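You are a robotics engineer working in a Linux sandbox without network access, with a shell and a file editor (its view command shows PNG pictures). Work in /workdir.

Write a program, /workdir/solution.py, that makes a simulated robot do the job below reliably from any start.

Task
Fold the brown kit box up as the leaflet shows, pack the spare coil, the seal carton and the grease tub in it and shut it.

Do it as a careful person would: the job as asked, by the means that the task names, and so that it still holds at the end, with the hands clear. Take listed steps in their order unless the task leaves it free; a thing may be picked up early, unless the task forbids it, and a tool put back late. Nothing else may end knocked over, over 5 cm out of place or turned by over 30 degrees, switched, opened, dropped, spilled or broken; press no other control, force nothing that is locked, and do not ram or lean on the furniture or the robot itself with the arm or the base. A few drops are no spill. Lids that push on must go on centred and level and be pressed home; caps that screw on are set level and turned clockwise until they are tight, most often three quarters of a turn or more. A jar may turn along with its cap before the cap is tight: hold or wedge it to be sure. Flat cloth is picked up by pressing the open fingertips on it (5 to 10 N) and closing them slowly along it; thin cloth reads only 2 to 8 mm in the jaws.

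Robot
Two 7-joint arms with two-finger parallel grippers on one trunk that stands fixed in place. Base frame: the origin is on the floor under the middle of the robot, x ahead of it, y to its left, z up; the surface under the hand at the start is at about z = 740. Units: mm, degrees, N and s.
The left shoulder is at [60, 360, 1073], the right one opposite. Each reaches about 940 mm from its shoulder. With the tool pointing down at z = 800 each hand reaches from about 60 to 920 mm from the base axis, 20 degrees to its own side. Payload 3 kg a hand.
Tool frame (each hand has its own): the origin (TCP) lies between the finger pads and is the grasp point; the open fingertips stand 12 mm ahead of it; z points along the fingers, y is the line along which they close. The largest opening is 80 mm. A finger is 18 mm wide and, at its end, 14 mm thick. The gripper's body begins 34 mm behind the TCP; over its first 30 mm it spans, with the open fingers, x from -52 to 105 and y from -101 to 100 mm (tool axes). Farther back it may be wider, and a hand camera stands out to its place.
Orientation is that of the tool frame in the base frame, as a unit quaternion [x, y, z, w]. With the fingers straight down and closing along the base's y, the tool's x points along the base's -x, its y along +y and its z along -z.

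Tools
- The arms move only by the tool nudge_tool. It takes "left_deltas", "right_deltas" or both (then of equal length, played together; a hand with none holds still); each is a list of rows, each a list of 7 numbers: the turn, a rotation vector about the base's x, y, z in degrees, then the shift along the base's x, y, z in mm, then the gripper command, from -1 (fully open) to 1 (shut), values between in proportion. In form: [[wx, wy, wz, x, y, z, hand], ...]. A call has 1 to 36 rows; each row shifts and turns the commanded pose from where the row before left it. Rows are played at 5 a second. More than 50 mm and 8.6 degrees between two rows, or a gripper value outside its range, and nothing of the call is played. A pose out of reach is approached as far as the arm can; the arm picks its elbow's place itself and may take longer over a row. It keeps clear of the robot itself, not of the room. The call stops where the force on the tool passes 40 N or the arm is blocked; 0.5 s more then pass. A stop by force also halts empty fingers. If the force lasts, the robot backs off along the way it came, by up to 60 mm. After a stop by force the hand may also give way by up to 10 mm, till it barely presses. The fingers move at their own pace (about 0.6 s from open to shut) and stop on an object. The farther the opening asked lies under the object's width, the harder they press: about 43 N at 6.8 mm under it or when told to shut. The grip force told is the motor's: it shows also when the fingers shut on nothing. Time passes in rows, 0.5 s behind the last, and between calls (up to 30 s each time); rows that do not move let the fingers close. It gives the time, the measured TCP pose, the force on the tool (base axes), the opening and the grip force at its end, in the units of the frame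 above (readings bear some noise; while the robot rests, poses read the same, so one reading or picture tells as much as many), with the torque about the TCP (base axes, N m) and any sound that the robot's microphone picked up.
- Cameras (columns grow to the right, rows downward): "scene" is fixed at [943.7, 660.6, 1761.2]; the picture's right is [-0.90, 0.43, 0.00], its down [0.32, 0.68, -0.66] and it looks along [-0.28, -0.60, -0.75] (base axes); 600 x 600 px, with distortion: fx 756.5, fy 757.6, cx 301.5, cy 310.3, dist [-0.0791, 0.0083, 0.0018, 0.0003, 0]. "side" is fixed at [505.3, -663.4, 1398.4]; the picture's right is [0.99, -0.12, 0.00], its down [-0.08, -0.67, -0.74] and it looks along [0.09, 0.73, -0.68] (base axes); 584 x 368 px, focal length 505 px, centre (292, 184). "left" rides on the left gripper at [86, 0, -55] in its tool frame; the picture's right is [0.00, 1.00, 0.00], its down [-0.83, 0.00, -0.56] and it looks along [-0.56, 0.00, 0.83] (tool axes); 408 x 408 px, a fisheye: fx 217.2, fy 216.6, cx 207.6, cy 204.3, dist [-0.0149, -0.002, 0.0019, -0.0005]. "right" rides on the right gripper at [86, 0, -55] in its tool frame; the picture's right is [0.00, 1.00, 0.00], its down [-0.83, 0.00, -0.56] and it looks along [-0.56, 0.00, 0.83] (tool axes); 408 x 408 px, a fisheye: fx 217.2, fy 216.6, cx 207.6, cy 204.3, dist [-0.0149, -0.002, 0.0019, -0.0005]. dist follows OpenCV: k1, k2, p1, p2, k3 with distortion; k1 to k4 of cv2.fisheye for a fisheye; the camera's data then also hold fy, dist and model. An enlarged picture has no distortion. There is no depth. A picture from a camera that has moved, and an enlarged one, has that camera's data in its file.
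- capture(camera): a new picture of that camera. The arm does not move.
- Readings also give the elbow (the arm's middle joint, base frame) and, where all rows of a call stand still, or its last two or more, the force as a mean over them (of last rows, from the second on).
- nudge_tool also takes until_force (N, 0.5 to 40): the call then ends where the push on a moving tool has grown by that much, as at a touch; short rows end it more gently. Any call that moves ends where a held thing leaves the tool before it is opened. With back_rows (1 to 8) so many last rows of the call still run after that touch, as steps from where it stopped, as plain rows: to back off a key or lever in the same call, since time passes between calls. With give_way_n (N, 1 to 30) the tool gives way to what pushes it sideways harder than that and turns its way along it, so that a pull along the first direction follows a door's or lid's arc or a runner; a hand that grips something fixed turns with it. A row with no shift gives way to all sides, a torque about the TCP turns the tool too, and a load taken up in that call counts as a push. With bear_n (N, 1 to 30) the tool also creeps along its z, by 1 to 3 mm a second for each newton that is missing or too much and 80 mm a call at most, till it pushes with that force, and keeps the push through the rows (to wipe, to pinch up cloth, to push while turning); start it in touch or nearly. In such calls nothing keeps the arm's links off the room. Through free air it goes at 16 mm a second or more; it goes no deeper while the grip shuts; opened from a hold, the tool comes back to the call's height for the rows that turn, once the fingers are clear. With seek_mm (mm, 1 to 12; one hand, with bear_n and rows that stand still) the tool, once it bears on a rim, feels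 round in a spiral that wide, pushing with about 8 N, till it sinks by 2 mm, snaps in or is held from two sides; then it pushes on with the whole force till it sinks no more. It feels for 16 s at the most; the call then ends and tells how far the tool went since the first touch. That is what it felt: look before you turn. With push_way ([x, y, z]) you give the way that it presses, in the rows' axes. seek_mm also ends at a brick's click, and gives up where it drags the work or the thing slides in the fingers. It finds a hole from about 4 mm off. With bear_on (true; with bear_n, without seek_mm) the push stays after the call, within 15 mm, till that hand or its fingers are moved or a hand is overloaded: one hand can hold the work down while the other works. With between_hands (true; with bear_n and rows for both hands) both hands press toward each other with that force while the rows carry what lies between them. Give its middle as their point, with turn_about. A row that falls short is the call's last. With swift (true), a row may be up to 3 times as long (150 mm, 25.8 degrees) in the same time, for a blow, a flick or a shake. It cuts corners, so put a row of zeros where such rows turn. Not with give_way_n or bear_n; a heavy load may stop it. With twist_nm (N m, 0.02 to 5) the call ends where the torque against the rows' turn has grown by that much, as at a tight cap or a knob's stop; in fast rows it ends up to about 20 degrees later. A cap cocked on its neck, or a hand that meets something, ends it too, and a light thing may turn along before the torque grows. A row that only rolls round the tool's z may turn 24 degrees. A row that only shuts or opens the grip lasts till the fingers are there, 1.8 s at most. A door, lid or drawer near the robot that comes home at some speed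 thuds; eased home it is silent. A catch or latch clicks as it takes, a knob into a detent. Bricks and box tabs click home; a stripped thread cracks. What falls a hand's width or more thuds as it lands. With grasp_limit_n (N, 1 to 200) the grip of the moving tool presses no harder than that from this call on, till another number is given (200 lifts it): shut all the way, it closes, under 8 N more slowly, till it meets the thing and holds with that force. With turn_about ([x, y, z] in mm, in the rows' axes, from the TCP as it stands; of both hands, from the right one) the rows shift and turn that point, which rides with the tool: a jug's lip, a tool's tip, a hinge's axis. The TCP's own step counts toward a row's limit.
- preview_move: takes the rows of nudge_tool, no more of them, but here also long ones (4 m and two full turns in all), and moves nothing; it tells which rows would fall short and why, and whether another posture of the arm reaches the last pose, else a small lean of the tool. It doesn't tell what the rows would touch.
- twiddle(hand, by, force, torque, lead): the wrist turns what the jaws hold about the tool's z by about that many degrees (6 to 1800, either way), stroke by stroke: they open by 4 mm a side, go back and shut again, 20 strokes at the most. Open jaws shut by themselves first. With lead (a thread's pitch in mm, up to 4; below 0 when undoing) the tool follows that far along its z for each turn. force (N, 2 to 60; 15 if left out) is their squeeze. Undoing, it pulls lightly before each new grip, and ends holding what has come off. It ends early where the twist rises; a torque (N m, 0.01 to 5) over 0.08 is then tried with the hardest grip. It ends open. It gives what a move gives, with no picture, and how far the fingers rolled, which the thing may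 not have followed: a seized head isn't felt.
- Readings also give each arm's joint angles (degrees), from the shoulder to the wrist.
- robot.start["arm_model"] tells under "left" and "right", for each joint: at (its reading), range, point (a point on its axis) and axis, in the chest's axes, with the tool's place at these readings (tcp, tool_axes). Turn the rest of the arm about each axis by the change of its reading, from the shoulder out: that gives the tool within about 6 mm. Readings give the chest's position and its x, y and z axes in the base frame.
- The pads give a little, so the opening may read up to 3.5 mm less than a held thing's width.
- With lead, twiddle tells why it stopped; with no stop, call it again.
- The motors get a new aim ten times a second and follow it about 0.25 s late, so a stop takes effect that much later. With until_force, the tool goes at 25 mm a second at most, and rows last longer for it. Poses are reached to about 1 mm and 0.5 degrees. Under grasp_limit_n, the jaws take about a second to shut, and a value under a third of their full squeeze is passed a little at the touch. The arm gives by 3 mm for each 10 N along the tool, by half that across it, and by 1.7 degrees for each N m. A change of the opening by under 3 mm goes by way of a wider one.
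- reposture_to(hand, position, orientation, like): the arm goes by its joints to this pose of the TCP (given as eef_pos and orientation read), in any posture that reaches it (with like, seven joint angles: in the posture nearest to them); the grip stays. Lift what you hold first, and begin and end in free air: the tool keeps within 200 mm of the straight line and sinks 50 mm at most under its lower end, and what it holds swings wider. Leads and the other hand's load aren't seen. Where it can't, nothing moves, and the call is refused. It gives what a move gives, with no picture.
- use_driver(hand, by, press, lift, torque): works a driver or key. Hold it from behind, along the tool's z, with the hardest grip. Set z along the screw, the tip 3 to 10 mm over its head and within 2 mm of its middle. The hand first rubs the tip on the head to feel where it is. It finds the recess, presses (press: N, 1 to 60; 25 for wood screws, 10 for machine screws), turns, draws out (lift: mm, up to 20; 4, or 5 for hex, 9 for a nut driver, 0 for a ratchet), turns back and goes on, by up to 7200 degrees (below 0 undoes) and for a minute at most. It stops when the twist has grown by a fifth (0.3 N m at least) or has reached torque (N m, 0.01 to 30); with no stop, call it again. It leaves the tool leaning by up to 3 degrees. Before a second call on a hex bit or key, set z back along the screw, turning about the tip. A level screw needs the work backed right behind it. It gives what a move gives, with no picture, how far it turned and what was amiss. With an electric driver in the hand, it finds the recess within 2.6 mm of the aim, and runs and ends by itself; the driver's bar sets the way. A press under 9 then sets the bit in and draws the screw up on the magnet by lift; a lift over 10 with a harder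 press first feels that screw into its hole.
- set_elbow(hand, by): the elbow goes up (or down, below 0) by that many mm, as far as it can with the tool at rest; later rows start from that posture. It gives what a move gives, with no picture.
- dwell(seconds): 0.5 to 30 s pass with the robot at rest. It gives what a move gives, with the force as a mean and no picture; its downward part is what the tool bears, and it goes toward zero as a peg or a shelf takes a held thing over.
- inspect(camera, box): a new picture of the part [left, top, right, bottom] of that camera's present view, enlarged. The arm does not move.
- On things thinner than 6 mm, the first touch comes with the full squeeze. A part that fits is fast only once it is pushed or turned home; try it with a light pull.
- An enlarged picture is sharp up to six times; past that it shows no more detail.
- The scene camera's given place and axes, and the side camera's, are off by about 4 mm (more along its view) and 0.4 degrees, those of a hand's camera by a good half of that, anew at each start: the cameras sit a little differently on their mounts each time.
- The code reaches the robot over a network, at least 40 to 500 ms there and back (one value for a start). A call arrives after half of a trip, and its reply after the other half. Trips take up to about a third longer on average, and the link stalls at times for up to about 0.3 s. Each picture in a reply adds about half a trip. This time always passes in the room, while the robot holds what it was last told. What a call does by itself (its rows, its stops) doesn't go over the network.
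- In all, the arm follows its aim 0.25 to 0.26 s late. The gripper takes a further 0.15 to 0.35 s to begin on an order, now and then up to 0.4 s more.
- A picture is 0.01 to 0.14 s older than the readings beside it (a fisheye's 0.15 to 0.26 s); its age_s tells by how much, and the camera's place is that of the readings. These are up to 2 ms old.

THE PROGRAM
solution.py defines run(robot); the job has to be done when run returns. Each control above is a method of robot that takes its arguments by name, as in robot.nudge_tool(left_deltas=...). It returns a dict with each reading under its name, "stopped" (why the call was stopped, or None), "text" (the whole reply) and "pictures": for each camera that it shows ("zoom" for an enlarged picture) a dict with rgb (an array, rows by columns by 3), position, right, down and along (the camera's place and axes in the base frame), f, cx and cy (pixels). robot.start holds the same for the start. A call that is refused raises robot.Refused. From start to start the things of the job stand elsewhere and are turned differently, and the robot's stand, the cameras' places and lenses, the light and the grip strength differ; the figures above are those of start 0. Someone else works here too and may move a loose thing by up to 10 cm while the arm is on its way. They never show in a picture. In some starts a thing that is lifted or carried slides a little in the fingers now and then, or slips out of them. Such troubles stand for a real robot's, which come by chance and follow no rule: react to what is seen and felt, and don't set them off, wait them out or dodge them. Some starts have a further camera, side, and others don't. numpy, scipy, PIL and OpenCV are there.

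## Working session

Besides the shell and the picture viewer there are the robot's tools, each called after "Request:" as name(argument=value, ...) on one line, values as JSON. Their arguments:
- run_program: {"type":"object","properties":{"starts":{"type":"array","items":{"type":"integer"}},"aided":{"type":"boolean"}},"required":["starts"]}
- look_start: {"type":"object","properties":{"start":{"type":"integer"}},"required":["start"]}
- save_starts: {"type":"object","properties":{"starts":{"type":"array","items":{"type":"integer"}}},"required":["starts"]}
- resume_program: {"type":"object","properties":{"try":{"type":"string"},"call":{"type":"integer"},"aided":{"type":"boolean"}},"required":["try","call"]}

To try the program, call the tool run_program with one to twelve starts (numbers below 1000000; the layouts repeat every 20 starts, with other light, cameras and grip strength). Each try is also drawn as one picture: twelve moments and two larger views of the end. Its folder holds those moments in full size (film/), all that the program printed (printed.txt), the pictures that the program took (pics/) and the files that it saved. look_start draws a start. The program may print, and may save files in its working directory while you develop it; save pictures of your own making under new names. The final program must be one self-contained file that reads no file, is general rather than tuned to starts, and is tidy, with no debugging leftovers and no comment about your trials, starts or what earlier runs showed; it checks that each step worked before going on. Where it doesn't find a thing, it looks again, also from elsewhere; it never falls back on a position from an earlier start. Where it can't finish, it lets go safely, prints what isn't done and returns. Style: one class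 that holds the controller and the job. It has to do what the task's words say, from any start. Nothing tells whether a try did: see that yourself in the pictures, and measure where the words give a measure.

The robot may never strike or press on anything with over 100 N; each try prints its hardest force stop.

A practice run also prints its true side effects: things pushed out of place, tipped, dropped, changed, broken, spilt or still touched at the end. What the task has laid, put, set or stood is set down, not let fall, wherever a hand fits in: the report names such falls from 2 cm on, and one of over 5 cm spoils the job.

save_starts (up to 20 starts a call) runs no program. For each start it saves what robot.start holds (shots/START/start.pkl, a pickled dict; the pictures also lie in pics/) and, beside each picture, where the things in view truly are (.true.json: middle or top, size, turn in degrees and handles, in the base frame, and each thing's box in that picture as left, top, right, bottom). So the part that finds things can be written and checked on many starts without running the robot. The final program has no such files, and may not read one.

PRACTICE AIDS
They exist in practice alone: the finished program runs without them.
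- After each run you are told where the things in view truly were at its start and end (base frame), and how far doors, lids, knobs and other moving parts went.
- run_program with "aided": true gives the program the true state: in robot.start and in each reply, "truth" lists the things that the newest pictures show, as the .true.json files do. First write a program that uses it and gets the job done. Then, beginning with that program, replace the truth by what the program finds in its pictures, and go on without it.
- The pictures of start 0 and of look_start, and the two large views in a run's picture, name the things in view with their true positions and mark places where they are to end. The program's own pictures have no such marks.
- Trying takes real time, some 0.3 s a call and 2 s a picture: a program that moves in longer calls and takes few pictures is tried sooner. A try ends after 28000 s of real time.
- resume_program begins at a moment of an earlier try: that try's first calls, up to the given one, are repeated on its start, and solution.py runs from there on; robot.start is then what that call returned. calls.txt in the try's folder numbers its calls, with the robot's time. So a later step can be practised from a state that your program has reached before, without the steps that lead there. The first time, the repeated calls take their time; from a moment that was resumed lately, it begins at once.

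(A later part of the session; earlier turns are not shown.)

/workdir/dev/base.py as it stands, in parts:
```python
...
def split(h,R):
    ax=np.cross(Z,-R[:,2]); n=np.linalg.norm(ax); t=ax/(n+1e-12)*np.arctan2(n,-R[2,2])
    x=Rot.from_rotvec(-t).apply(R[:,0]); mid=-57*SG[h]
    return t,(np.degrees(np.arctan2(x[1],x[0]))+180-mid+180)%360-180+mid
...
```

Request:
run_program(starts=[300,303,304,306,309,310,311,312,313,315,317,318], aided=false)

```text
start 300: the program ran to its end; ended at 1518 s after 689 calls; force stops 0; side effects: none; picture: runs/056_start300/film.png
truly, at the start (base frame, mm): brown kit box middle [551.0, -33.0, 741.0], turned -101.0 degrees; spare coil middle [527.0, 181.0, 754.0], turned 120.0 degrees; brown kit box inside top [553.0, -34.0, 743.0], turned -101.0 degrees; seal carton middle [693.0, 196.0, 753.0], turned 73.0 degrees; grease tub middle [635.0, -268.0, 754.0], turned 151.0 degrees; brown kit box right side middle [530.0, -134.0, 741.0], turned to 0.0 degrees (shut 90.0, open 0.0); brown kit box right back ear middle [619.0, -152.0, 741.0], turned to 0.0 degrees (shut 90.0, open 0.0); sprue bush middle [628.0, 407.0, 761.0], turned -90.0 degrees; brown kit box right front ear middle [440.0, -116.0, 741.0], turned to -0.0 degrees (shut 90.0, open 0.0); locating ring middle [538.0, 402.0, 745.0], turned 90.0 degrees; lifting eye middle [688.0, 407.0, 773.0], turned -90.0 degrees; brown kit box right lid wing middle [708.0, -160.0, 741.0], turned to 0.0 degrees (shut 90.0, open 0.0); brown kit box back wall middle [640.0, -51.0, 741.0], turned to -0.0 degrees (shut 90.0, open 0.0); guide pillar middle [628.0, 467.0, 761.0], turned -90.0 degrees; core insert middle [538.0, 465.0, 751.0], turned -90.0 degrees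; spacer block middle [443.0, 457.0, 757.0], turned -90.0 degrees
truly, at the end (base frame, mm): brown kit box middle [445.0, 1.0, 741.0], turned -90.0 degrees; spare coil middle [486.0, 36.0, 757.0], turned -91.0 degrees; brown kit box inside top [447.0, 1.0, 743.0], turned -90.0 degrees; seal carton middle [419.0, 2.0, 756.0], turned 89.0 degrees; grease tub middle [482.0, -32.0, 756.0], turned 150.0 degrees; brown kit box right lid wing middle [450.0, -75.0, 766.0], turned to 92.4 degrees (shut 90.0, open 0.0); brown kit box right side middle [445.0, -81.0, 763.0], turned to 89.5 degrees (shut 90.0, open 0.0); brown kit box right back ear middle [511.0, -57.0, 763.0], turned to 89.3 degrees (shut 90.0, open 0.0); brown kit box lid middle [452.0, 1.0, 782.0], turned to 95.0 degrees (shut 90.0, open 0.0); brown kit box right front ear middle [379.0, -53.0, 763.0], turned to 89.5 degrees (shut 90.0, open 0.0); brown kit box back wall middle [515.0, 1.0, 763.0], turned to 87.2 degrees (shut 90.0, open 0.0); brown kit box wall top middle [379.0, 1.0, 785.0], turned to 82.2 degrees (shut 90.0, open 0.0); brown kit box lid flap middle [387.0, 1.0, 762.0], turned to 84.6 degrees (shut 90.0, open 0.0); brown kit box inner wall middle [383.0, 1.0, 764.0], turned to 96.8 degrees (shut 90.0, open 0.0); brown kit box front wall middle [376.0, 1.0, 763.0], turned to 89.4 degrees (shut 90.0, open 0.0); locating ring middle [538.0, 402.0, 745.0], turned 90.0 degrees
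truly, parts that move: brown kit box right side turns from 90 (shut) to 0 (open) degrees: 0 at the start, 0 to 155.4 on the way, 89.5 at the end; brown kit box right back ear turns from 90 (shut) to 0 (open) degrees: 0 at the start, -61.4 to 148.8 on the way, 89.3 at the end; brown kit box right front ear turns from 90 (shut) to 0 (open) degrees: -0 at the start, -61.5 to 150.8 on the way, 89.5 at the end; brown kit box right lid wing turns from 90 (shut) to 0 (open) degrees: 0 at the start, 0 to 158.3 on the way, 92.4 at the end; brown kit box back wall turns from 90 (shut) to 0 (open) degrees: -0 at the start, -2.3 to 90.6 on the way, 87.2 at the end; brown kit box left front ear turns from 90 (shut) to 0 (open) degrees: -0 at the start, -58.9 to 148.3 on the way, 89.5 at the end; brown kit box left side turns from 90 (shut) to 0 (open) degrees: 0 at the start, 0 to 154.6 on the way, 89.7 at the end; brown kit box front wall turns from 90 (shut) to 0 (open) degrees: -0 at the start, -0.1 to 90.7 on the way, 89.4 at the end
The box is folded, packed and shut.

start 303: the program ran to its end; ended at 1376 s after 633 calls; force stops 0; side effects: none; picture: runs/056_start303/film.png
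truly, at the start (base frame, mm): brown kit box middle [412.0, -26.0, 741.0], turned -23.0 degrees; spare coil middle [663.0, 337.0, 754.0], turned 160.0 degrees; brown kit box inside top [413.0, -24.0, 743.0], turned -23.0 degrees; seal carton middle [359.0, 291.0, 753.0], turned 37.0 degrees; grease tub middle [563.0, -177.0, 754.0], turned 168.0 degrees; lifting eye middle [588.0, 407.0, 773.0], turned -90.0 degrees; sprue bush middle [528.0, 407.0, 761.0], turned -90.0 degrees; return spring middle [588.0, 467.0, 769.0], turned -90.0 degrees; guide pillar middle [528.0, 467.0, 761.0], turned -90.0 degrees; pin holder middle [558.0, 467.0, 754.0], turned -90.0 degrees; brown kit box right front ear middle [471.0, -151.0, 741.0], turned to -0.0 degrees (shut 90.0, open 0.0); brown kit box right side middle [507.0, -65.0, 741.0], turned to 0.0 degrees (shut 90.0, open 0.0); locating ring middle [438.0, 402.0, 745.0], turned 90.0 degrees; brown kit box lid flap middle [511.0, 212.0, 741.0], turned to 0.0 degrees (shut 90.0, open 0.0); return spring middle [588.0, 527.0, 769.0], turned -90.0 degrees; guide pillar middle [528.0, 527.0, 761.0], turned -90.0 degrees
truly, at the end (base frame, mm): brown kit box middle [423.0, 0.0, 741.0], turned -90.0 degrees; spare coil middle [449.0, 34.0, 757.0], turned -102.0 degrees; brown kit box inside top [424.0, 0.0, 743.0], turned -90.0 degrees; seal carton middle [390.0, 0.0, 756.0], turned 90.0 degrees; brown kit box right lid wing middle [427.0, -77.0, 766.0], turned to 93.3 degrees (shut 90.0, open 0.0); brown kit box right side middle [422.0, -82.0, 763.0], turned to 89.5 degrees (shut 90.0, open 0.0); brown kit box right back ear middle [488.0, -58.0, 763.0], turned to 89.3 degrees (shut 90.0, open 0.0); brown kit box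 lid middle [430.0, 0.0, 782.0], turned to 94.7 degrees (shut 90.0, open 0.0); brown kit box back wall middle [493.0, -1.0, 763.0], turned to 87.2 degrees (shut 90.0, open 0.0); brown kit box wall top middle [356.0, 0.0, 785.0], turned to 81.6 degrees (shut 90.0, open 0.0); sprue bush middle [528.0, 407.0, 761.0], turned -90.0 degrees; brown kit box lid flap middle [365.0, 0.0, 763.0], turned to 84.8 degrees (shut 90.0, open 0.0); brown kit box inner wall middle [360.0, 0.0, 764.0], turned to 97.4 degrees (shut 90.0, open 0.0); brown kit box front wall middle [353.0, 0.0, 763.0], turned to 89.4 degrees (shut 90.0, open 0.0); lifting eye middle [588.0, 407.0, 773.0], turned -90.0 degrees; locating ring middle [438.0, 402.0, 745.0], turned 90.0 degrees
truly, parts that move: brown kit box right front ear turns from 90 (shut) to 0 (open) degrees: -0 at the start, -60.1 to 146.3 on the way, 89.5 at the end; brown kit box right side turns from 90 (shut) to 0 (open) degrees: 0 at the start, 0 to 154.9 on the way, 89.5 at the end; brown kit box lid flap turns from 90 (shut) to 0 (open) degrees: 0 at the start, 0 to 106.3 on the way, 84.8 at the end; brown kit box lid turns from 90 (shut) to 0 (open) degrees: 0 at the start, -0.3 to 94.7 on the way, 94.7 at the end; brown kit box left lid wing turns from 90 (shut) to 0 (open) degrees: 0 at the start, -0.1 to 162.4 on the way, 91.9 at the end; brown kit box right lid wing turns from 90 (shut) to 0 (open) degrees: 0 at the start, 0 to 160.8 on the way, 93.3 at the end; brown kit box inner wall turns from 90 (shut) to 0 (open) degrees: 0 at the start, -1.5 to 109.3 on the way, 97.4 at the end; brown kit box wall top turns from 90 (shut) to 0 (open) degrees: -0 at the start, -0.4 to 97.8 on the way, 81.6 at the end
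The box is folded, packed and shut.

start 304: the program ran to its end; ended at 1394 s after 633 calls; force stops 1, the hardest at 40 N; side effects: none; picture: runs/056_start304/film.png
truly, at the start (base frame, mm): brown kit box middle [573.0, 26.0, 741.0], turned -104.0 degrees; spare coil middle [573.0, 183.0, 754.0], turned 147.0 degrees; brown kit box inside top [575.0, 26.0, 743.0], turned -104.0 degrees; seal carton middle [719.0, 180.0, 753.0], turned -41.0 degrees; grease tub middle [629.0, -245.0, 754.0], turned 106.0 degrees; brown kit box left front ear middle [508.0, 149.0, 741.0], turned to -0.0 degrees (shut 90.0, open 0.0); locating ring middle [538.0, 352.0, 745.0], turned 90.0 degrees; brown kit box left side middle [598.0, 127.0, 741.0], turned to 0.0 degrees (shut 90.0, open 0.0); spacer block middle [443.0, 407.0, 757.0], turned -90.0 degrees; sprue bush middle [628.0, 357.0, 761.0], turned -90.0 degrees; brown kit box inner wall middle [437.0, 60.0, 741.0], turned to 0.0 degrees (shut 90.0, open 0.0); brown kit box wall top middle [461.0, 54.0, 741.0], turned to -0.0 degrees (shut 90.0, open 0.0); brown kit box front wall middle [485.0, 48.0, 741.0], turned to -0.0 degrees (shut 90.0, open 0.0); core insert middle [538.0, 415.0, 751.0], turned -90.0 degrees; brown kit box right back ear middle [636.0, -95.0, 741.0], turned to 0.0 degrees (shut 90.0, open 0.0); lifting eye middle [688.0, 357.0, 773.0], turned -90.0 degrees
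truly, at the end (base frame, mm): brown kit box middle [441.0, 2.0, 741.0], turned -91.0 degrees; spare coil middle [479.0, 35.0, 757.0], turned -91.0 degrees; brown kit box inside top [443.0, 1.0, 743.0], turned -91.0 degrees; seal carton middle [418.0, 1.0, 756.0], turned 89.0 degrees; grease tub middle [474.0, -32.0, 756.0], turned 105.0 degrees; brown kit box right lid wing middle [445.0, -74.0, 766.0], turned to 94.1 degrees (shut 90.0, open 0.0); brown kit box right side middle [440.0, -80.0, 763.0], turned to 89.5 degrees (shut 90.0, open 0.0); brown kit box right back ear middle [506.0, -57.0, 763.0], turned to 89.4 degrees (shut 90.0, open 0.0); brown kit box lid middle [448.0, 1.0, 782.0], turned to 94.6 degrees (shut 90.0, open 0.0); brown kit box right front ear middle [374.0, -52.0, 763.0], turned to 89.5 degrees (shut 90.0, open 0.0); brown kit box back wall middle [511.0, 0.0, 763.0], turned to 87.2 degrees (shut 90.0, open 0.0); brown kit box wall top middle [375.0, 3.0, 785.0], turned to 84.6 degrees (shut 90.0, open 0.0); locating ring middle [538.0, 352.0, 745.0], turned 90.0 degrees; spacer block middle [443.0, 407.0, 757.0], turned -90.0 degrees; brown kit box lid flap middle [383.0, 2.0, 763.0], turned to 85.0 degrees (shut 90.0, open 0.0); brown kit box inner wall middle [379.0, 3.0, 764.0], turned to 94.4 degrees (shut 90.0, open 0.0)
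truly, parts that move: brown kit box left front ear turns from 90 (shut) to 0 (open) degrees: -0 at the start, -57.5 to 146.7 on the way, 89.5 at the end; brown kit box left side turns from 90 (shut) to 0 (open) degrees: 0 at the start, 0 to 154.2 on the way, 89.5 at the end; brown kit box inner wall turns from 90 (shut) to 0 (open) degrees: 0 at the start, -1.6 to 109.3 on the way, 94.4 at the end; brown kit box wall top turns from 90 (shut) to 0 (open) degrees: -0 at the start, -0.7 to 98.1 on the way, 84.6 at the end; brown kit box front wall turns from 90 (shut) to 0 (open) degrees: -0 at the start, -0.1 to 90.7 on the way, 89.3 at the end; brown kit box right back ear turns from 90 (shut) to 0 (open) degrees: 0 at the start, -56.5 to 145 on the way, 89.4 at the end; brown kit box right side turns from 90 (shut) to 0 (open) degrees: 0 at the start, 0 to 153.9 on the way, 89.5 at the end; brown kit box right front ear turns from 90 (shut) to 0 (open) degrees: -0 at the start, -56.6 to 145.3 on the way, 89.5 at the end
The box is folded, packed and shut.

start 306: the program ran to its end; ended at 1238 s after 609 calls; force stops 0; side effects: none; picture: runs/056_start306/film.png
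truly, at the start (base frame, mm): brown kit box middle [501.0, -19.0, 741.0], turned -81.0 degrees; spare coil middle [555.0, 274.0, 754.0], turned -129.0 degrees; brown kit box inside top [503.0, -19.0, 743.0], turned -81.0 degrees; seal carton middle [448.0, 188.0, 753.0], turned 98.0 degrees; grease tub middle [731.0, -208.0, 754.0], turned 0.0 degrees; brown kit box right side middle [516.0, -121.0, 741.0], turned to 0.0 degrees (shut 90.0, open 0.0); brown kit box right front ear middle [425.0, -135.0, 741.0], turned to -0.0 degrees (shut 90.0, open 0.0); brown kit box right back ear middle [605.0, -107.0, 741.0], turned to 0.0 degrees (shut 90.0, open 0.0); brown kit box front wall middle [411.0, -32.0, 741.0], turned to -0.0 degrees (shut 90.0, open 0.0); brown kit box wall top middle [387.0, -36.0, 741.0], turned to -0.0 degrees (shut 90.0, open 0.0); brown kit box inner wall middle [362.0, -40.0, 741.0], turned to -0.0 degrees (shut 90.0, open 0.0); brown kit box back wall middle [591.0, -5.0, 741.0], turned to -0.0 degrees (shut 90.0, open 0.0); brown kit box right lid wing middle [692.0, -84.0, 741.0], turned to 0.0 degrees (shut 90.0, open 0.0); brown kit box left side middle [486.0, 83.0, 741.0], turned to 0.0 degrees (shut 90.0, open 0.0); brown kit box left back ear middle [575.0, 96.0, 741.0], turned to 0.0 degrees (shut 90.0, open 0.0); locating ring middle [538.0, 352.0, 745.0], turned 90.0 degrees
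truly, at the end (base frame, mm): brown kit box middle [448.0, -4.0, 741.0], turned -90.0 degrees; spare coil middle [487.0, 30.0, 757.0], turned -91.0 degrees; brown kit box inside top [450.0, -4.0, 743.0], turned -90.0 degrees; seal carton middle [425.0, -5.0, 756.0], turned -91.0 degrees; grease tub middle [481.0, -35.0, 756.0], turned 0.0 degrees; brown kit box right lid wing middle [453.0, -81.0, 766.0], turned to 92.7 degrees (shut 90.0, open 0.0); brown kit box right side middle [448.0, -86.0, 763.0], turned to 89.5 degrees (shut 90.0, open 0.0); brown kit box right back ear middle [514.0, -62.0, 763.0], turned to 89.3 degrees (shut 90.0, open 0.0); brown kit box lid middle [456.0, -4.0, 782.0], turned to 94.7 degrees (shut 90.0, open 0.0); brown kit box right front ear middle [382.0, -59.0, 763.0], turned to 89.5 degrees (shut 90.0, open 0.0); brown kit box back wall middle [519.0, -5.0, 763.0], turned to 87.2 degrees (shut 90.0, open 0.0); brown kit box wall top middle [382.0, -4.0, 785.0], turned to 81.4 degrees (shut 90.0, open 0.0); locating ring middle [538.0, 352.0, 745.0], turned 90.0 degrees; brown kit box lid flap middle [391.0, -4.0, 763.0], turned to 84.9 degrees (shut 90.0, open 0.0); brown kit box inner wall middle [386.0, -4.0, 764.0], turned to 97.5 degrees (shut 90.0, open 0.0); spacer block middle [443.0, 407.0, 757.0], turned -90.0 degrees
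truly, parts that move: brown kit box right side turns from 90 (shut) to 0 (open) degrees: 0 at the start, 0 to 154.8 on the way, 89.5 at the end; brown kit box right front ear turns from 90 (shut) to 0 (open) degrees: -0 at the start, -59.7 to 149.1 on the way, 89.5 at the end; brown kit box right back ear turns from 90 (shut) to 0 (open) degrees: 0 at the start, -59.6 to 146.7 on the way, 89.3 at the end; brown kit box front wall turns from 90 (shut) to 0 (open) degrees: -0 at the start, -0.1 to 90.6 on the way, 89.4 at the end; brown kit box wall top turns from 90 (shut) to 0 (open) degrees: -0 at the start, -0.3 to 97.8 on the way, 81.4 at the end; brown kit box inner wall turns from 90 (shut) to 0 (open) degrees: -0 at the start, -1.5 to 109.4 on the way, 97.5 at the end; brown kit box back wall turns from 90 (shut) to 0 (open) degrees: -0 at the start, -0.7 to 90.6 on the way, 87.2 at the end; brown kit box right lid wing turns from 90 (shut) to 0 (open) degrees: 0 at the start, 0 to 159.6 on the way, 92.7 at the end
The box is folded, packed and shut.

start 309: the program ran to its end; ended at 1770 s after 740 calls; force stops 0; side effects: none; picture: runs/056_start309/film.png
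truly, at the start (base frame, mm): brown kit box middle [448.0, -30.0, 741.0], turned -119.0 degrees; spare coil middle [700.0, 80.0, 754.0], turned -46.0 degrees; brown kit box inside top [450.0, -31.0, 743.0], turned -119.0 degrees; seal carton middle [676.0, 196.0, 753.0], turned 65.0 degrees; grease tub middle [482.0, -263.0, 754.0], turned 146.0 degrees; brown kit box right lid wing middle [561.0, -197.0, 741.0], turned to 0.0 degrees (shut 90.0, open 0.0); locating ring middle [488.0, 352.0, 745.0], turned 90.0 degrees; brown kit box right back ear middle [478.0, -163.0, 741.0], turned to 0.0 degrees (shut 90.0, open 0.0); brown kit box left front ear middle [416.0, 105.0, 741.0], turned to -0.0 degrees (shut 90.0, open 0.0); sprue bush middle [578.0, 357.0, 761.0], turned -90.0 degrees; brown kit box lid middle [603.0, -114.0, 741.0], turned to -0.0 degrees (shut 90.0, open 0.0); brown kit box back wall middle [528.0, -73.0, 741.0], turned to -0.0 degrees (shut 90.0, open 0.0); brown kit box left side middle [498.0, 61.0, 741.0], turned to 0.0 degrees (shut 90.0, open 0.0); spacer block middle [393.0, 407.0, 757.0], turned -90.0 degrees; lifting eye middle [638.0, 357.0, 773.0], turned -90.0 degrees; core insert middle [488.0, 415.0, 751.0], turned -90.0 degrees
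truly, at the end (base frame, mm): brown kit box middle [428.0, -3.0, 741.0], turned -91.0 degrees; brown kit box inside top [430.0, -3.0, 743.0], turned -91.0 degrees; grease tub middle [462.0, -36.0, 756.0], turned 145.0 degrees; brown kit box right lid wing middle [432.0, -78.0, 766.0], turned to 95.1 degrees (shut 90.0, open 0.0); brown kit box right side middle [427.0, -84.0, 763.0], turned to 89.6 degrees (shut 90.0, open 0.0); brown kit box right back ear middle [493.0, -61.0, 763.0], turned to 89.3 degrees (shut 90.0, open 0.0); brown kit box lid middle [435.0, -3.0, 782.0], turned to 95.1 degrees (shut 90.0, open 0.0); brown kit box right front ear middle [361.0, -56.0, 763.0], turned to 89.5 degrees (shut 90.0, open 0.0); brown kit box back wall middle [498.0, -4.0, 763.0], turned to 87.2 degrees (shut 90.0, open 0.0); brown kit box wall top middle [362.0, -2.0, 785.0], turned to 83.7 degrees (shut 90.0, open 0.0); locating ring middle [488.0, 352.0, 745.0], turned 90.0 degrees; sprue bush middle [578.0, 357.0, 761.0], turned -90.0 degrees; brown kit box lid flap middle [370.0, -2.0, 762.0], turned to 84.4 degrees (shut 90.0, open 0.0); brown kit box inner wall middle [366.0, -2.0, 764.0], turned to 95.3 degrees (shut 90.0, open 0.0); brown kit box front wall middle [359.0, -2.0, 763.0], turned to 89.3 degrees (shut 90.0, open 0.0); core insert middle [488.0, 415.0, 751.0], turned -90.0 degrees
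truly, parts that move: brown kit box right lid wing turns from 90 (shut) to 0 (open) degrees: 0 at the start, 0 to 162.6 on the way, 95.1 at the end; brown kit box right back ear turns from 90 (shut) to 0 (open) degrees: 0 at the start, -60.2 to 147.3 on the way, 89.3 at the end; brown kit box left front ear turns from 90 (shut) to 0 (open) degrees: -0 at the start, -61.3 to 147.5 on the way, 89.5 at the end; brown kit box lid turns from 90 (shut) to 0 (open) degrees: -0 at the start, -0.4 to 95.1 on the way, 95.1 at the end; brown kit box back wall turns from 90 (shut) to 0 (open) degrees: -0 at the start, -3 to 90.6 on the way, 87.2 at the end; brown kit box left side turns from 90 (shut) to 0 (open) degrees: 0 at the start, -0.1 to 155.3 on the way, 89.7 at the end; brown kit box right side turns from 90 (shut) to 0 (open) degrees: 0 at the start, 0 to 155 on the way, 89.6 at the end; brown kit box lid flap turns from 90 (shut) to 0 (open) degrees: 0 at the start, 0 to 105.1 on the way, 84.4 at the end
The box is folded, packed and shut.

start 310: the program ran to its end; ended at 1302 s after 630 calls; force stops 0; side effects: none; picture: runs/056_start310/film.png
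truly, at the start (base frame, mm): brown kit box middle [515.0, -59.0, 741.0], turned -95.0 degrees; spare coil middle [565.0, 165.0, 754.0], turned -142.0 degrees; brown kit box inside top [517.0, -59.0, 743.0], turned -95.0 degrees; seal carton middle [715.0, 163.0, 753.0], turned 172.0 degrees; grease tub middle [574.0, -288.0, 754.0], turned 76.0 degrees; brown kit box right side middle [506.0, -162.0, 741.0], turned to 0.0 degrees (shut 90.0, open 0.0); brown kit box right front ear middle [414.0, -154.0, 741.0], turned to -0.0 degrees (shut 90.0, open 0.0); sprue bush middle [628.0, 307.0, 761.0], turned -90.0 degrees; lifting eye middle [688.0, 307.0, 773.0], turned -90.0 degrees; brown kit box right back ear middle [596.0, -169.0, 741.0], turned to 0.0 degrees (shut 90.0, open 0.0); locating ring middle [538.0, 302.0, 745.0], turned 90.0 degrees; brown kit box front wall middle [424.0, -52.0, 741.0], turned to -0.0 degrees (shut 90.0, open 0.0); brown kit box wall top middle [400.0, -50.0, 741.0], turned to -0.0 degrees (shut 90.0, open 0.0); guide pillar middle [628.0, 367.0, 761.0], turned -90.0 degrees; return spring middle [688.0, 367.0, 769.0], turned -90.0 degrees; brown kit box inner wall middle [375.0, -48.0, 741.0], turned to -0.0 degrees (shut 90.0, open 0.0)
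truly, at the end (base frame, mm): brown kit box middle [440.0, -4.0, 741.0], turned -91.0 degrees; spare coil middle [474.0, 29.0, 757.0], turned 87.0 degrees; brown kit box inside top [442.0, -4.0, 743.0], turned -91.0 degrees; seal carton middle [416.0, -4.0, 756.0], turned -91.0 degrees; grease tub middle [475.0, -37.0, 756.0], turned 76.0 degrees; brown kit box right lid wing middle [445.0, -80.0, 766.0], turned to 93.9 degrees (shut 90.0, open 0.0); brown kit box right side middle [440.0, -86.0, 763.0], turned to 89.5 degrees (shut 90.0, open 0.0); brown kit box right back ear middle [506.0, -62.0, 763.0], turned to 89.3 degrees (shut 90.0, open 0.0); brown kit box lid middle [447.0, -4.0, 782.0], turned to 94.8 degrees (shut 90.0, open 0.0); brown kit box right front ear middle [374.0, -58.0, 763.0], turned to 89.5 degrees (shut 90.0, open 0.0); brown kit box back wall middle [511.0, -5.0, 763.0], turned to 87.2 degrees (shut 90.0, open 0.0); spacer block middle [443.0, 357.0, 757.0], turned -90.0 degrees; locating ring middle [538.0, 302.0, 745.0], turned 90.0 degrees; brown kit box wall top middle [374.0, -3.0, 785.0], turned to 83.6 degrees (shut 90.0, open 0.0); core insert middle [538.0, 365.0, 751.0], turned -90.0 degrees; brown kit box lid flap middle [383.0, -3.0, 763.0], turned to 84.8 degrees (shut 90.0, open 0.0)
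truly, parts that move: brown kit box right side turns from 90 (shut) to 0 (open) degrees: 0 at the start, 0 to 154.4 on the way, 89.5 at the end; brown kit box right front ear turns from 90 (shut) to 0 (open) degrees: -0 at the start, -58.4 to 147.5 on the way, 89.5 at the end; brown kit box right back ear turns from 90 (shut) to 0 (open) degrees: 0 at the start, -58.3 to 149.1 on the way, 89.3 at the end; brown kit box front wall turns from 90 (shut) to 0 (open) degrees: -0 at the start, -0.1 to 90.6 on the way, 89.3 at the end; brown kit box wall top turns from 90 (shut) to 0 (open) degrees: -0 at the start, -0.1 to 97.8 on the way, 83.6 at the end; brown kit box inner wall turns from 90 (shut) to 0 (open) degrees: -0 at the start, -1.5 to 108.4 on the way, 95.4 at the end; brown kit box left front ear turns from 90 (shut) to 0 (open) degrees: -0 at the start, -58.2 to 148.2 on the way, 89.5 at the end; brown kit box left side turns from 90 (shut) to 0 (open) degrees: 0 at the start, 0 to 154.4 on the way, 89.6 at the end
The box is folded, packed and shut.

start 311: the program ran to its end; ended at 1283 s after 601 calls; force stops 0; side effects: none; picture: runs/056_start311/film.png
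truly, at the start (base frame, mm): brown kit box middle [622.0, -6.0, 741.0], turned -156.0 degrees; spare coil middle [424.0, 155.0, 754.0], turned -179.0 degrees; brown kit box inside top [622.0, -8.0, 743.0], turned -156.0 degrees; seal carton middle [663.0, 307.0, 753.0], turned 137.0 degrees; grease tub middle [458.0, -99.0, 754.0], turned -92.0 degrees; brown kit box right back ear middle [565.0, -131.0, 741.0], turned to 0.0 degrees (shut 90.0, open 0.0); brown kit box right lid wing middle [611.0, -208.0, 741.0], turned to 0.0 degrees (shut 90.0, open 0.0); brown kit box right side middle [528.0, -49.0, 741.0], turned to 0.0 degrees (shut 90.0, open 0.0); brown kit box back wall middle [659.0, -89.0, 741.0], turned to -0.0 degrees (shut 90.0, open 0.0); locating ring middle [538.0, 402.0, 745.0], turned 90.0 degrees; brown kit box lid middle [695.0, -167.0, 741.0], turned to 0.0 degrees (shut 90.0, open 0.0); sprue bush middle [628.0, 407.0, 761.0], turned -90.0 degrees; spacer block middle [443.0, 457.0, 757.0], turned -90.0 degrees; brown kit box inner wall middle [564.0, 121.0, 741.0], turned to 0.0 degrees (shut 90.0, open 0.0); core insert middle [538.0, 465.0, 751.0], turned -90.0 degrees; brown kit box lid flap middle [728.0, -241.0, 741.0], turned to 0.0 degrees (shut 90.0, open 0.0)
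truly, at the end (base frame, mm): brown kit box middle [444.0, -1.0, 741.0], turned -90.0 degrees; spare coil middle [474.0, 34.0, 757.0], turned 89.0 degrees; brown kit box inside top [445.0, -1.0, 743.0], turned -90.0 degrees; seal carton middle [419.0, -1.0, 756.0], turned 91.0 degrees; grease tub middle [478.0, -33.0, 756.0], turned 178.0 degrees; brown kit box right lid wing middle [449.0, -77.0, 766.0], turned to 93.0 degrees (shut 90.0, open 0.0); brown kit box right side middle [444.0, -82.0, 763.0], turned to 89.5 degrees (shut 90.0, open 0.0); brown kit box right back ear middle [510.0, -58.0, 763.0], turned to 89.4 degrees (shut 90.0, open 0.0); brown kit box lid middle [451.0, -1.0, 782.0], turned to 94.7 degrees (shut 90.0, open 0.0); brown kit box right front ear middle [378.0, -55.0, 763.0], turned to 89.5 degrees (shut 90.0, open 0.0); brown kit box back wall middle [514.0, 0.0, 763.0], turned to 87.2 degrees (shut 90.0, open 0.0); brown kit box wall top middle [378.0, -1.0, 785.0], turned to 84.5 degrees (shut 90.0, open 0.0); brown kit box lid flap middle [386.0, -1.0, 763.0], turned to 84.8 degrees (shut 90.0, open 0.0); brown kit box inner wall middle [381.0, -1.0, 764.0], turned to 94.5 degrees (shut 90.0, open 0.0); brown kit box front wall middle [374.0, -1.0, 763.0], turned to 89.3 degrees (shut 90.0, open 0.0); locating ring middle [538.0, 402.0, 745.0], turned 90.0 degrees
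truly, parts that move: brown kit box right back ear turns from 90 (shut) to 0 (open) degrees: 0 at the start, -58.1 to 149 on the way, 89.4 at the end; brown kit box right lid wing turns from 90 (shut) to 0 (open) degrees: 0 at the start, -0.1 to 159.7 on the way, 93 at the end; brown kit box right side turns from 90 (shut) to 0 (open) degrees: 0 at the start, 0 to 154.3 on the way, 89.5 at the end; brown kit box back wall turns from 90 (shut) to 0 (open) degrees: -0 at the start, -3 to 90.6 on the way, 87.2 at the end; brown kit box lid turns from 90 (shut) to 0 (open) degrees: 0 at the start, -0.4 to 94.7 on the way, 94.7 at the end; brown kit box inner wall turns from 90 (shut) to 0 (open) degrees: 0 at the start, -0.3 to 108.3 on the way, 94.5 at the end; brown kit box lid flap turns from 90 (shut) to 0 (open) degrees: 0 at the start, 0 to 105.5 on the way, 84.8 at the end; brown kit box wall top turns from 90 (shut) to 0 (open) degrees: -0 at the start, -0.6 to 97.8 on the way, 84.5 at the end
The box is folded, packed and shut.

start 312: the program ran to its end; ended at 1285 s after 606 calls; force stops 0; side effects: none; picture: runs/056_start312/film.png
truly, at the start (base frame, mm): brown kit box middle [478.0, 80.0, 741.0], turned -84.0 degrees; spare coil middle [373.0, 263.0, 754.0], turned -15.0 degrees; brown kit box inside top [480.0, 80.0, 743.0], turned -84.0 degrees; seal carton middle [573.0, 278.0, 753.0], turned -40.0 degrees; grease tub middle [412.0, -257.0, 754.0], turned -128.0 degrees; lifting eye middle [588.0, 357.0, 773.0], turned -90.0 degrees; sprue bush middle [528.0, 357.0, 761.0], turned -90.0 degrees; return spring middle [588.0, 417.0, 769.0], turned -90.0 degrees; guide pillar middle [528.0, 417.0, 761.0], turned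 -90.0 degrees; leaflet middle [869.0, -38.0, 873.0], turned -92.0 degrees; pin holder middle [558.0, 417.0, 754.0], turned -90.0 degrees; return spring middle [588.0, 477.0, 769.0], turned -90.0 degrees; guide pillar middle [528.0, 477.0, 761.0], turned -90.0 degrees; locating ring middle [438.0, 352.0, 745.0], turned 90.0 degrees; brown kit box left back ear middle [557.0, 192.0, 741.0], turned to 0.0 degrees (shut 90.0, open 0.0); brown kit box right lid wing middle [665.0, 6.0, 741.0], turned to 0.0 degrees (shut 90.0, open 0.0)
truly, at the end (base frame, mm): brown kit box middle [422.0, 2.0, 741.0], turned -91.0 degrees; brown kit box inside top [423.0, 2.0, 743.0], turned -91.0 degrees; seal carton middle [397.0, 2.0, 756.0], turned -90.0 degrees; grease tub middle [459.0, -33.0, 756.0], turned -126.0 degrees; brown kit box right lid wing middle [426.0, -73.0, 766.0], turned to 94.4 degrees (shut 90.0, open 0.0); brown kit box right side middle [421.0, -79.0, 763.0], turned to 89.6 degrees (shut 90.0, open 0.0); brown kit box right back ear middle [487.0, -56.0, 763.0], turned to 89.5 degrees (shut 90.0, open 0.0); brown kit box lid middle [429.0, 2.0, 782.0], turned to 95.2 degrees (shut 90.0, open 0.0); sprue bush middle [528.0, 357.0, 761.0], turned -90.0 degrees; brown kit box right front ear middle [355.0, -52.0, 763.0], turned to 89.5 degrees (shut 90.0, open 0.0); brown kit box back wall middle [492.0, 2.0, 763.0], turned to 87.3 degrees (shut 90.0, open 0.0); lifting eye middle [588.0, 357.0, 773.0], turned -90.0 degrees; locating ring middle [438.0, 352.0, 745.0], turned 90.0 degrees; brown kit box wall top middle [356.0, 3.0, 785.0], turned to 84.6 degrees (shut 90.0, open 0.0); brown kit box lid flap middle [364.0, 3.0, 762.0], turned to 84.4 degrees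 (shut 90.0, open 0.0); guide pillar middle [528.0, 417.0, 761.0], turned -90.0 degrees
truly, parts that move: brown kit box left back ear turns from 90 (shut) to 0 (open) degrees: 0 at the start, -71.6 to 148 on the way, 89.3 at the end; brown kit box right lid wing turns from 90 (shut) to 0 (open) degrees: 0 at the start, -0.1 to 162 on the way, 94.4 at the end; brown kit box left side turns from 90 (shut) to 0 (open) degrees: 0 at the start, -0.1 to 158.5 on the way, 89.8 at the end; brown kit box left front ear turns from 90 (shut) to 0 (open) degrees: -0 at the start, -63.5 to 149.9 on the way, 89.5 at the end; brown kit box back wall turns from 90 (shut) to 0 (open) degrees: -0 at the start, -3 to 90.6 on the way, 87.3 at the end; brown kit box front wall turns from 90 (shut) to 0 (open) degrees: -0 at the start, -0.1 to 90.7 on the way, 89.3 at the end; brown kit box left lid wing turns from 90 (shut) to 0 (open) degrees: 0 at the start, -0.1 to 163 on the way, 93.1 at the end; brown kit box wall top turns from 90 (shut) to 0 (open) degrees: -0 at the start, -0.3 to 97.8 on the way, 84.6 at the end
The box is folded, packed and shut.

start 313: the program ran to its end; ended at 1360 s after 655 calls; force stops 0; side effects: none; picture: runs/056_start313/film.png
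truly, at the start (base frame, mm): brown kit box middle [588.0, -136.0, 741.0], turned -88.0 degrees; spare coil middle [616.0, 134.0, 754.0], turned 9.0 degrees; brown kit box inside top [590.0, -136.0, 743.0], turned -88.0 degrees; seal carton middle [493.0, 162.0, 753.0], turned 170.0 degrees; grease tub middle [653.0, -320.0, 754.0], turned -125.0 degrees; locating ring middle [588.0, 252.0, 745.0], turned 90.0 degrees; sprue bush middle [678.0, 257.0, 761.0], turned -90.0 degrees; spacer block middle [493.0, 307.0, 757.0], turned -90.0 degrees; core insert middle [588.0, 315.0, 751.0], turned -90.0 degrees; lifting eye middle [738.0, 257.0, 773.0], turned -90.0 degrees; guide pillar middle [678.0, 317.0, 761.0], turned -90.0 degrees; spacer block middle [493.0, 377.0, 757.0], turned -90.0 degrees; core insert middle [588.0, 377.0, 751.0], turned -90.0 degrees; brown kit box left side middle [585.0, -32.0, 741.0], turned to 0.0 degrees (shut 90.0, open 0.0); pin holder middle [708.0, 317.0, 754.0], turned -90.0 degrees; brown kit box right front ear middle [499.0, -242.0, 741.0], turned to -0.0 degrees (shut 90.0, open 0.0)
truly, at the end (base frame, mm): brown kit box middle [498.0, -55.0, 741.0], turned -90.0 degrees; spare coil middle [539.0, -21.0, 757.0], turned -90.0 degrees; brown kit box inside top [500.0, -55.0, 743.0], turned -90.0 degrees; seal carton middle [475.0, -55.0, 756.0], turned 90.0 degrees; grease tub middle [533.0, -89.0, 756.0], turned -124.0 degrees; brown kit box left lid wing middle [503.0, 21.0, 766.0], turned to 92.4 degrees (shut 90.0, open 0.0); brown kit box right lid wing middle [503.0, -131.0, 766.0], turned to 92.7 degrees (shut 90.0, open 0.0); brown kit box left side middle [498.0, 27.0, 763.0], turned to 89.8 degrees (shut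 90.0, open 0.0); brown kit box right side middle [498.0, -137.0, 763.0], turned to 89.5 degrees (shut 90.0, open 0.0); brown kit box right back ear middle [564.0, -112.0, 763.0], turned to 89.4 degrees (shut 90.0, open 0.0); brown kit box left back ear middle [564.0, 2.0, 763.0], turned to 89.3 degrees (shut 90.0, open 0.0); brown kit box lid middle [505.0, -55.0, 782.0], turned to 94.8 degrees (shut 90.0, open 0.0); locating ring middle [588.0, 252.0, 745.0], turned 90.0 degrees; brown kit box right front ear middle [432.0, -110.0, 763.0], turned to 89.5 degrees (shut 90.0, open 0.0); brown kit box left front ear middle [432.0, -1.0, 763.0], turned to 89.5 degrees (shut 90.0, open 0.0); brown kit box back wall middle [568.0, -55.0, 763.0], turned to 87.2 degrees (shut 90.0, open 0.0)
truly, parts that move: brown kit box left side turns from 90 (shut) to 0 (open) degrees: 0 at the start, 0 to 153.7 on the way, 89.8 at the end; brown kit box right front ear turns from 90 (shut) to 0 (open) degrees: -0 at the start, -58.2 to 148.5 on the way, 89.5 at the end; brown kit box wall top turns from 90 (shut) to 0 (open) degrees: -0 at the start, -0.2 to 98 on the way, 84.8 at the end; brown kit box front wall turns from 90 (shut) to 0 (open) degrees: -0 at the start, -0.1 to 90.6 on the way, 89.3 at the end; brown kit box inner wall turns from 90 (shut) to 0 (open) degrees: 0 at the start, -1.5 to 108.4 on the way, 94.2 at the end; brown kit box right side turns from 90 (shut) to 0 (open) degrees: 0 at the start, 0 to 154.4 on the way, 89.5 at the end; brown kit box left front ear turns from 90 (shut) to 0 (open) degrees: -0 at the start, -55.9 to 149 on the way, 89.5 at the end; brown kit box right back ear turns from 90 (shut) to 0 (open) degrees: 0 at the start, -58.1 to 147.3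 on the way, 89.4 at the end
The box is folded, packed and shut.

start 315: the program ran to its end; ended at 1236 s after 589 calls; force stops 0; side effects: none; picture: runs/056_start315/film.png
truly, at the start (base frame, mm): brown kit box middle [464.0, -97.0, 741.0], turned -78.0 degrees; spare coil middle [431.0, 193.0, 754.0], turned 3.0 degrees; brown kit box inside top [466.0, -96.0, 743.0], turned -78.0 degrees; seal carton middle [602.0, 189.0, 753.0], turned 127.0 degrees; grease tub middle [601.0, -243.0, 754.0], turned 30.0 degrees; sprue bush middle [578.0, 307.0, 761.0], turned -90.0 degrees; brown kit box right back ear middle [573.0, -178.0, 741.0], turned to 0.0 degrees (shut 90.0, open 0.0); lifting eye middle [638.0, 307.0, 773.0], turned -90.0 degrees; brown kit box right side middle [485.0, -197.0, 741.0], turned to 0.0 degrees (shut 90.0, open 0.0); brown kit box right lid wing middle [658.0, -150.0, 741.0], turned to 0.0 degrees (shut 90.0, open 0.0); brown kit box left back ear middle [531.0, 23.0, 741.0], turned to 0.0 degrees (shut 90.0, open 0.0); brown kit box left lid wing middle [620.0, 32.0, 741.0], turned to 0.0 degrees (shut 90.0, open 0.0); locating ring middle [488.0, 302.0, 745.0], turned 90.0 degrees; brown kit box back wall middle [553.0, -78.0, 741.0], turned to -0.0 degrees (shut 90.0, open 0.0); guide pillar middle [578.0, 367.0, 761.0], turned -90.0 degrees; return spring middle [638.0, 367.0, 769.0], turned -90.0 degrees
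truly, at the end (base frame, mm): brown kit box middle [419.0, -10.0, 741.0], turned -90.0 degrees; brown kit box inside top [421.0, -10.0, 743.0], turned -90.0 degrees; seal carton middle [397.0, -11.0, 756.0], turned 90.0 degrees; grease tub middle [454.0, -42.0, 756.0], turned 31.0 degrees; brown kit box right lid wing middle [424.0, -86.0, 766.0], turned to 94.5 degrees (shut 90.0, open 0.0); brown kit box right side middle [419.0, -92.0, 763.0], turned to 89.6 degrees (shut 90.0, open 0.0); brown kit box right back ear middle [485.0, -67.0, 763.0], turned to 89.5 degrees (shut 90.0, open 0.0); brown kit box lid middle [426.0, -10.0, 782.0], turned to 95.1 degrees (shut 90.0, open 0.0); brown kit box right front ear middle [353.0, -65.0, 763.0], turned to 89.5 degrees (shut 90.0, open 0.0); brown kit box back wall middle [490.0, -10.0, 763.0], turned to 87.3 degrees (shut 90.0, open 0.0); sprue bush middle [578.0, 307.0, 761.0], turned -90.0 degrees; locating ring middle [488.0, 302.0, 745.0], turned 90.0 degrees; brown kit box wall top middle [353.0, -10.0, 785.0], turned to 83.6 degrees (shut 90.0, open 0.0); core insert middle [488.0, 365.0, 751.0], turned -90.0 degrees; spacer block middle [393.0, 357.0, 757.0], turned -90.0 degrees; lifting eye middle [638.0, 307.0, 773.0], turned -90.0 degrees
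truly, parts that move: brown kit box right back ear turns from 90 (shut) to 0 (open) degrees: 0 at the start, -58.6 to 143.5 on the way, 89.5 at the end; brown kit box right side turns from 90 (shut) to 0 (open) degrees: 0 at the start, 0 to 154.5 on the way, 89.6 at the end; brown kit box right lid wing turns from 90 (shut) to 0 (open) degrees: 0 at the start, 0 to 162.4 on the way, 94.5 at the end; brown kit box left back ear turns from 90 (shut) to 0 (open) degrees: 0 at the start, -67.1 to 150.6 on the way, 89.3 at the end; brown kit box left lid wing turns from 90 (shut) to 0 (open) degrees: 0 at the start, -0.1 to 161.9 on the way, 92.7 at the end; brown kit box back wall turns from 90 (shut) to 0 (open) degrees: -0 at the start, -3.2 to 90.6 on the way, 87.3 at the end; brown kit box right front ear turns from 90 (shut) to 0 (open) degrees: -0 at the start, -58.6 to 147.3 on the way, 89.5 at the end; brown kit box front wall turns from 90 (shut) to 0 (open) degrees: -0 at the start, -0.2 to 90.7 on the way, 89.3 at the end
The box is folded, packed and shut.

start 317: the program ran to its end; ended at 1573 s after 750 calls; force stops 1, the hardest at 40 N; side effects: none; picture: runs/056_start317/film.png
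truly, at the start (base frame, mm): brown kit box middle [480.0, -23.0, 741.0], turned -87.0 degrees; spare coil middle [395.0, 175.0, 754.0], turned 60.0 degrees; brown kit box inside top [481.0, -23.0, 743.0], turned -87.0 degrees; seal carton middle [680.0, 170.0, 753.0], turned 151.0 degrees; grease tub middle [609.0, -229.0, 754.0], turned -6.0 degrees; sprue bush middle [578.0, 357.0, 761.0], turned -90.0 degrees; lifting eye middle [638.0, 357.0, 773.0], turned -90.0 degrees; locating ring middle [488.0, 352.0, 745.0], turned 90.0 degrees; guide pillar middle [578.0, 417.0, 761.0], turned -90.0 degrees; core insert middle [488.0, 415.0, 751.0], turned -90.0 degrees; return spring middle [638.0, 417.0, 769.0], turned -90.0 degrees; pin holder middle [608.0, 417.0, 754.0], turned -90.0 degrees; brown kit box left back ear middle [564.0, 85.0, 741.0], turned to 0.0 degrees (shut 90.0, open 0.0); spacer block middle [393.0, 407.0, 757.0], turned -90.0 degrees; brown kit box left side middle [474.0, 80.0, 741.0], turned to 0.0 degrees (shut 90.0, open 0.0); guide pillar middle [578.0, 477.0, 761.0], turned -90.0 degrees
truly, at the end (base frame, mm): brown kit box middle [424.0, -2.0, 741.0], turned -91.0 degrees; spare coil middle [467.0, 32.0, 757.0], turned -90.0 degrees; brown kit box inside top [426.0, -2.0, 743.0], turned -91.0 degrees; seal carton middle [400.0, -1.0, 756.0], turned -91.0 degrees; grease tub middle [459.0, -34.0, 756.0], turned -6.0 degrees; brown kit box right lid wing middle [428.0, -78.0, 766.0], turned to 94.2 degrees (shut 90.0, open 0.0); brown kit box right side middle [423.0, -84.0, 763.0], turned to 89.5 degrees (shut 90.0, open 0.0); brown kit box right back ear middle [489.0, -60.0, 763.0], turned to 89.5 degrees (shut 90.0, open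 0.0); brown kit box lid middle [431.0, -2.0, 782.0], turned to 94.9 degrees (shut 90.0, open 0.0); brown kit box right front ear middle [358.0, -56.0, 763.0], turned to 89.5 degrees (shut 90.0, open 0.0); brown kit box back wall middle [494.0, -3.0, 763.0], turned to 87.2 degrees (shut 90.0, open 0.0); locating ring middle [488.0, 352.0, 745.0], turned 90.0 degrees; brown kit box wall top middle [358.0, -2.0, 785.0], turned to 83.0 degrees (shut 90.0, open 0.0); sprue bush middle [578.0, 357.0, 761.0], turned -90.0 degrees; brown kit box lid flap middle [366.0, -2.0, 762.0], turned to 84.6 degrees (shut 90.0, open 0.0); brown kit box inner wall middle [362.0, -2.0, 764.0], turned to 96.0 degrees (shut 90.0, open 0.0)
truly, parts that move: brown kit box left back ear turns from 90 (shut) to 0 (open) degrees: 0 at the start, -56.5 to 141.8 on the way, 89.3 at the end; brown kit box left side turns from 90 (shut) to 0 (open) degrees: 0 at the start, -0.1 to 153.9 on the way, 89.7 at the end; brown kit box right side turns from 90 (shut) to 0 (open) degrees: 0 at the start, 0 to 156 on the way, 89.5 at the end; brown kit box right front ear turns from 90 (shut) to 0 (open) degrees: -0 at the start, -62.8 to 150.4 on the way, 89.5 at the end; brown kit box right back ear turns from 90 (shut) to 0 (open) degrees: 0 at the start, -63.7 to 144.9 on the way, 89.5 at the end; brown kit box left front ear turns from 90 (shut) to 0 (open) degrees: -0 at the start, -56.6 to 150.8 on the way, 89.5 at the end; brown kit box front wall turns from 90 (shut) to 0 (open) degrees: -0 at the start, -0.1 to 90.6 on the way, 89.4 at the end; brown kit box back wall turns from 90 (shut) to 0 (open) degrees: -0 at the start, -1.5 to 90.6 on the way, 87.2 at the end
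The box is folded, packed and shut.

start 318: the program ran to its end; ended at 1767 s after 840 calls; force stops 0; side effects: none; picture: runs/056_start318/film.png
truly, at the start (base frame, mm): brown kit box middle [707.0, -101.0, 741.0], turned 87.0 degrees; spare coil middle [563.0, 164.0, 754.0], turned -12.0 degrees; brown kit box inside top [705.0, -101.0, 743.0], turned 87.0 degrees; seal carton middle [679.0, 138.0, 753.0], turned 109.0 degrees; grease tub middle [618.0, -287.0, 754.0], turned 105.0 degrees; locating ring middle [588.0, 302.0, 745.0], turned 90.0 degrees; brown kit box right lid wing middle [532.0, 0.0, 741.0], turned to 0.0 degrees (shut 90.0, open 0.0); brown kit box right back ear middle [622.0, 6.0, 741.0], turned to 0.0 degrees (shut 90.0, open 0.0); sprue bush middle [678.0, 307.0, 761.0], turned -90.0 degrees; spacer block middle [493.0, 357.0, 757.0], turned -90.0 degrees; core insert middle [588.0, 365.0, 751.0], turned -90.0 degrees; lifting eye middle [738.0, 307.0, 773.0], turned -90.0 degrees; brown kit box right side middle [712.0, 2.0, 741.0], turned to 0.0 degrees (shut 90.0, open 0.0); brown kit box left lid wing middle [524.0, -186.0, 741.0], turned to 0.0 degrees (shut 90.0, open 0.0); guide pillar middle [678.0, 367.0, 761.0], turned -90.0 degrees; brown kit box lid middle [531.0, -93.0, 741.0], turned to 0.0 degrees (shut 90.0, open 0.0)
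truly, at the end (base frame, mm): brown kit box middle [495.0, -9.0, 741.0], turned -91.0 degrees; spare coil middle [526.0, 26.0, 757.0], turned 89.0 degrees; brown kit box inside top [497.0, -9.0, 743.0], turned -91.0 degrees; seal carton middle [469.0, -7.0, 756.0], turned -90.0 degrees; grease tub middle [530.0, -41.0, 756.0], turned 15.0 degrees; brown kit box left lid wing middle [501.0, 67.0, 766.0], turned to 91.9 degrees (shut 90.0, open 0.0); brown kit box left side middle [496.0, 73.0, 763.0], turned to 89.6 degrees (shut 90.0, open 0.0); brown kit box right lid wing middle [499.0, -85.0, 766.0], turned to 94.0 degrees (shut 90.0, open 0.0); brown kit box right side middle [494.0, -91.0, 763.0], turned to 89.6 degrees (shut 90.0, open 0.0); brown kit box right back ear middle [560.0, -67.0, 763.0], turned to 89.4 degrees (shut 90.0, open 0.0); brown kit box left back ear middle [562.0, 47.0, 763.0], turned to 89.3 degrees (shut 90.0, open 0.0); brown kit box lid middle [502.0, -9.0, 782.0], turned to 95.2 degrees (shut 90.0, open 0.0); brown kit box left front ear middle [430.0, 47.0, 763.0], turned to 89.5 degrees (shut 90.0, open 0.0); locating ring middle [588.0, 302.0, 745.0], turned 90.0 degrees; brown kit box right front ear middle [428.0, -62.0, 763.0], turned to 89.5 degrees (shut 90.0, open 0.0); brown kit box back wall middle [565.0, -10.0, 763.0], turned to 87.3 degrees (shut 90.0, open 0.0)
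truly, parts that move: brown kit box right lid wing turns from 90 (shut) to 0 (open) degrees: 0 at the start, 0 to 161.3 on the way, 94 at the end; brown kit box right back ear turns from 90 (shut) to 0 (open) degrees: 0 at the start, -55.2 to 147.4 on the way, 89.4 at the end; brown kit box right side turns from 90 (shut) to 0 (open) degrees: 0 at the start, 0 to 153.5 on the way, 89.6 at the end; brown kit box left lid wing turns from 90 (shut) to 0 (open) degrees: 0 at the start, -0.1 to 163.6 on the way, 91.9 at the end; brown kit box lid turns from 90 (shut) to 0 (open) degrees: 0 at the start, -0.3 to 95.2 on the way, 95.2 at the end; brown kit box lid flap turns from 90 (shut) to 0 (open) degrees: 0 at the start, 0 to 105.9 on the way, 84.4 at the end; brown kit box left back ear turns from 90 (shut) to 0 (open) degrees: 0 at the start, -50.5 to 145.5 on the way, 89.3 at the end; brown kit box back wall turns from 90 (shut) to 0 (open) degrees: -0 at the start, -3 to 90.6 on the way, 87.3 at the end
The box is folded, packed and shut.
```

```bash
cd /workdir; ls runs/056_start309/pics | tail -8; cat > dev/last.py <<'E'
import sys,glob,cv2,numpy as np
tiles=[]
for d in sys.argv[1:]:
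    p=sorted(glob.glob(d+'/pics/*_left.png'))
    row=[cv2.resize(cv2.imread(f)[90:330,84:324],(260,260)) for f in p[-2:]]
    t=np.hstack(row); cv2.putText(t,d.split('start')[-1],(4,20),0,.7,(0,0,255),2); tiles.append(t)
while len(tiles)%3: tiles.append(0*tiles[0])
cv2.imwrite('/tmp/m.png',np.vstack([np.hstack(tiles[i:i+3]) for i in range(0,len(tiles),3)]))
E
python3 dev/last.py runs/056_*
```

```text
765_left.json
765_left.png
766_right.json
766_right.png
803_left.json
803_left.png
804_right.json
804_right.png
```

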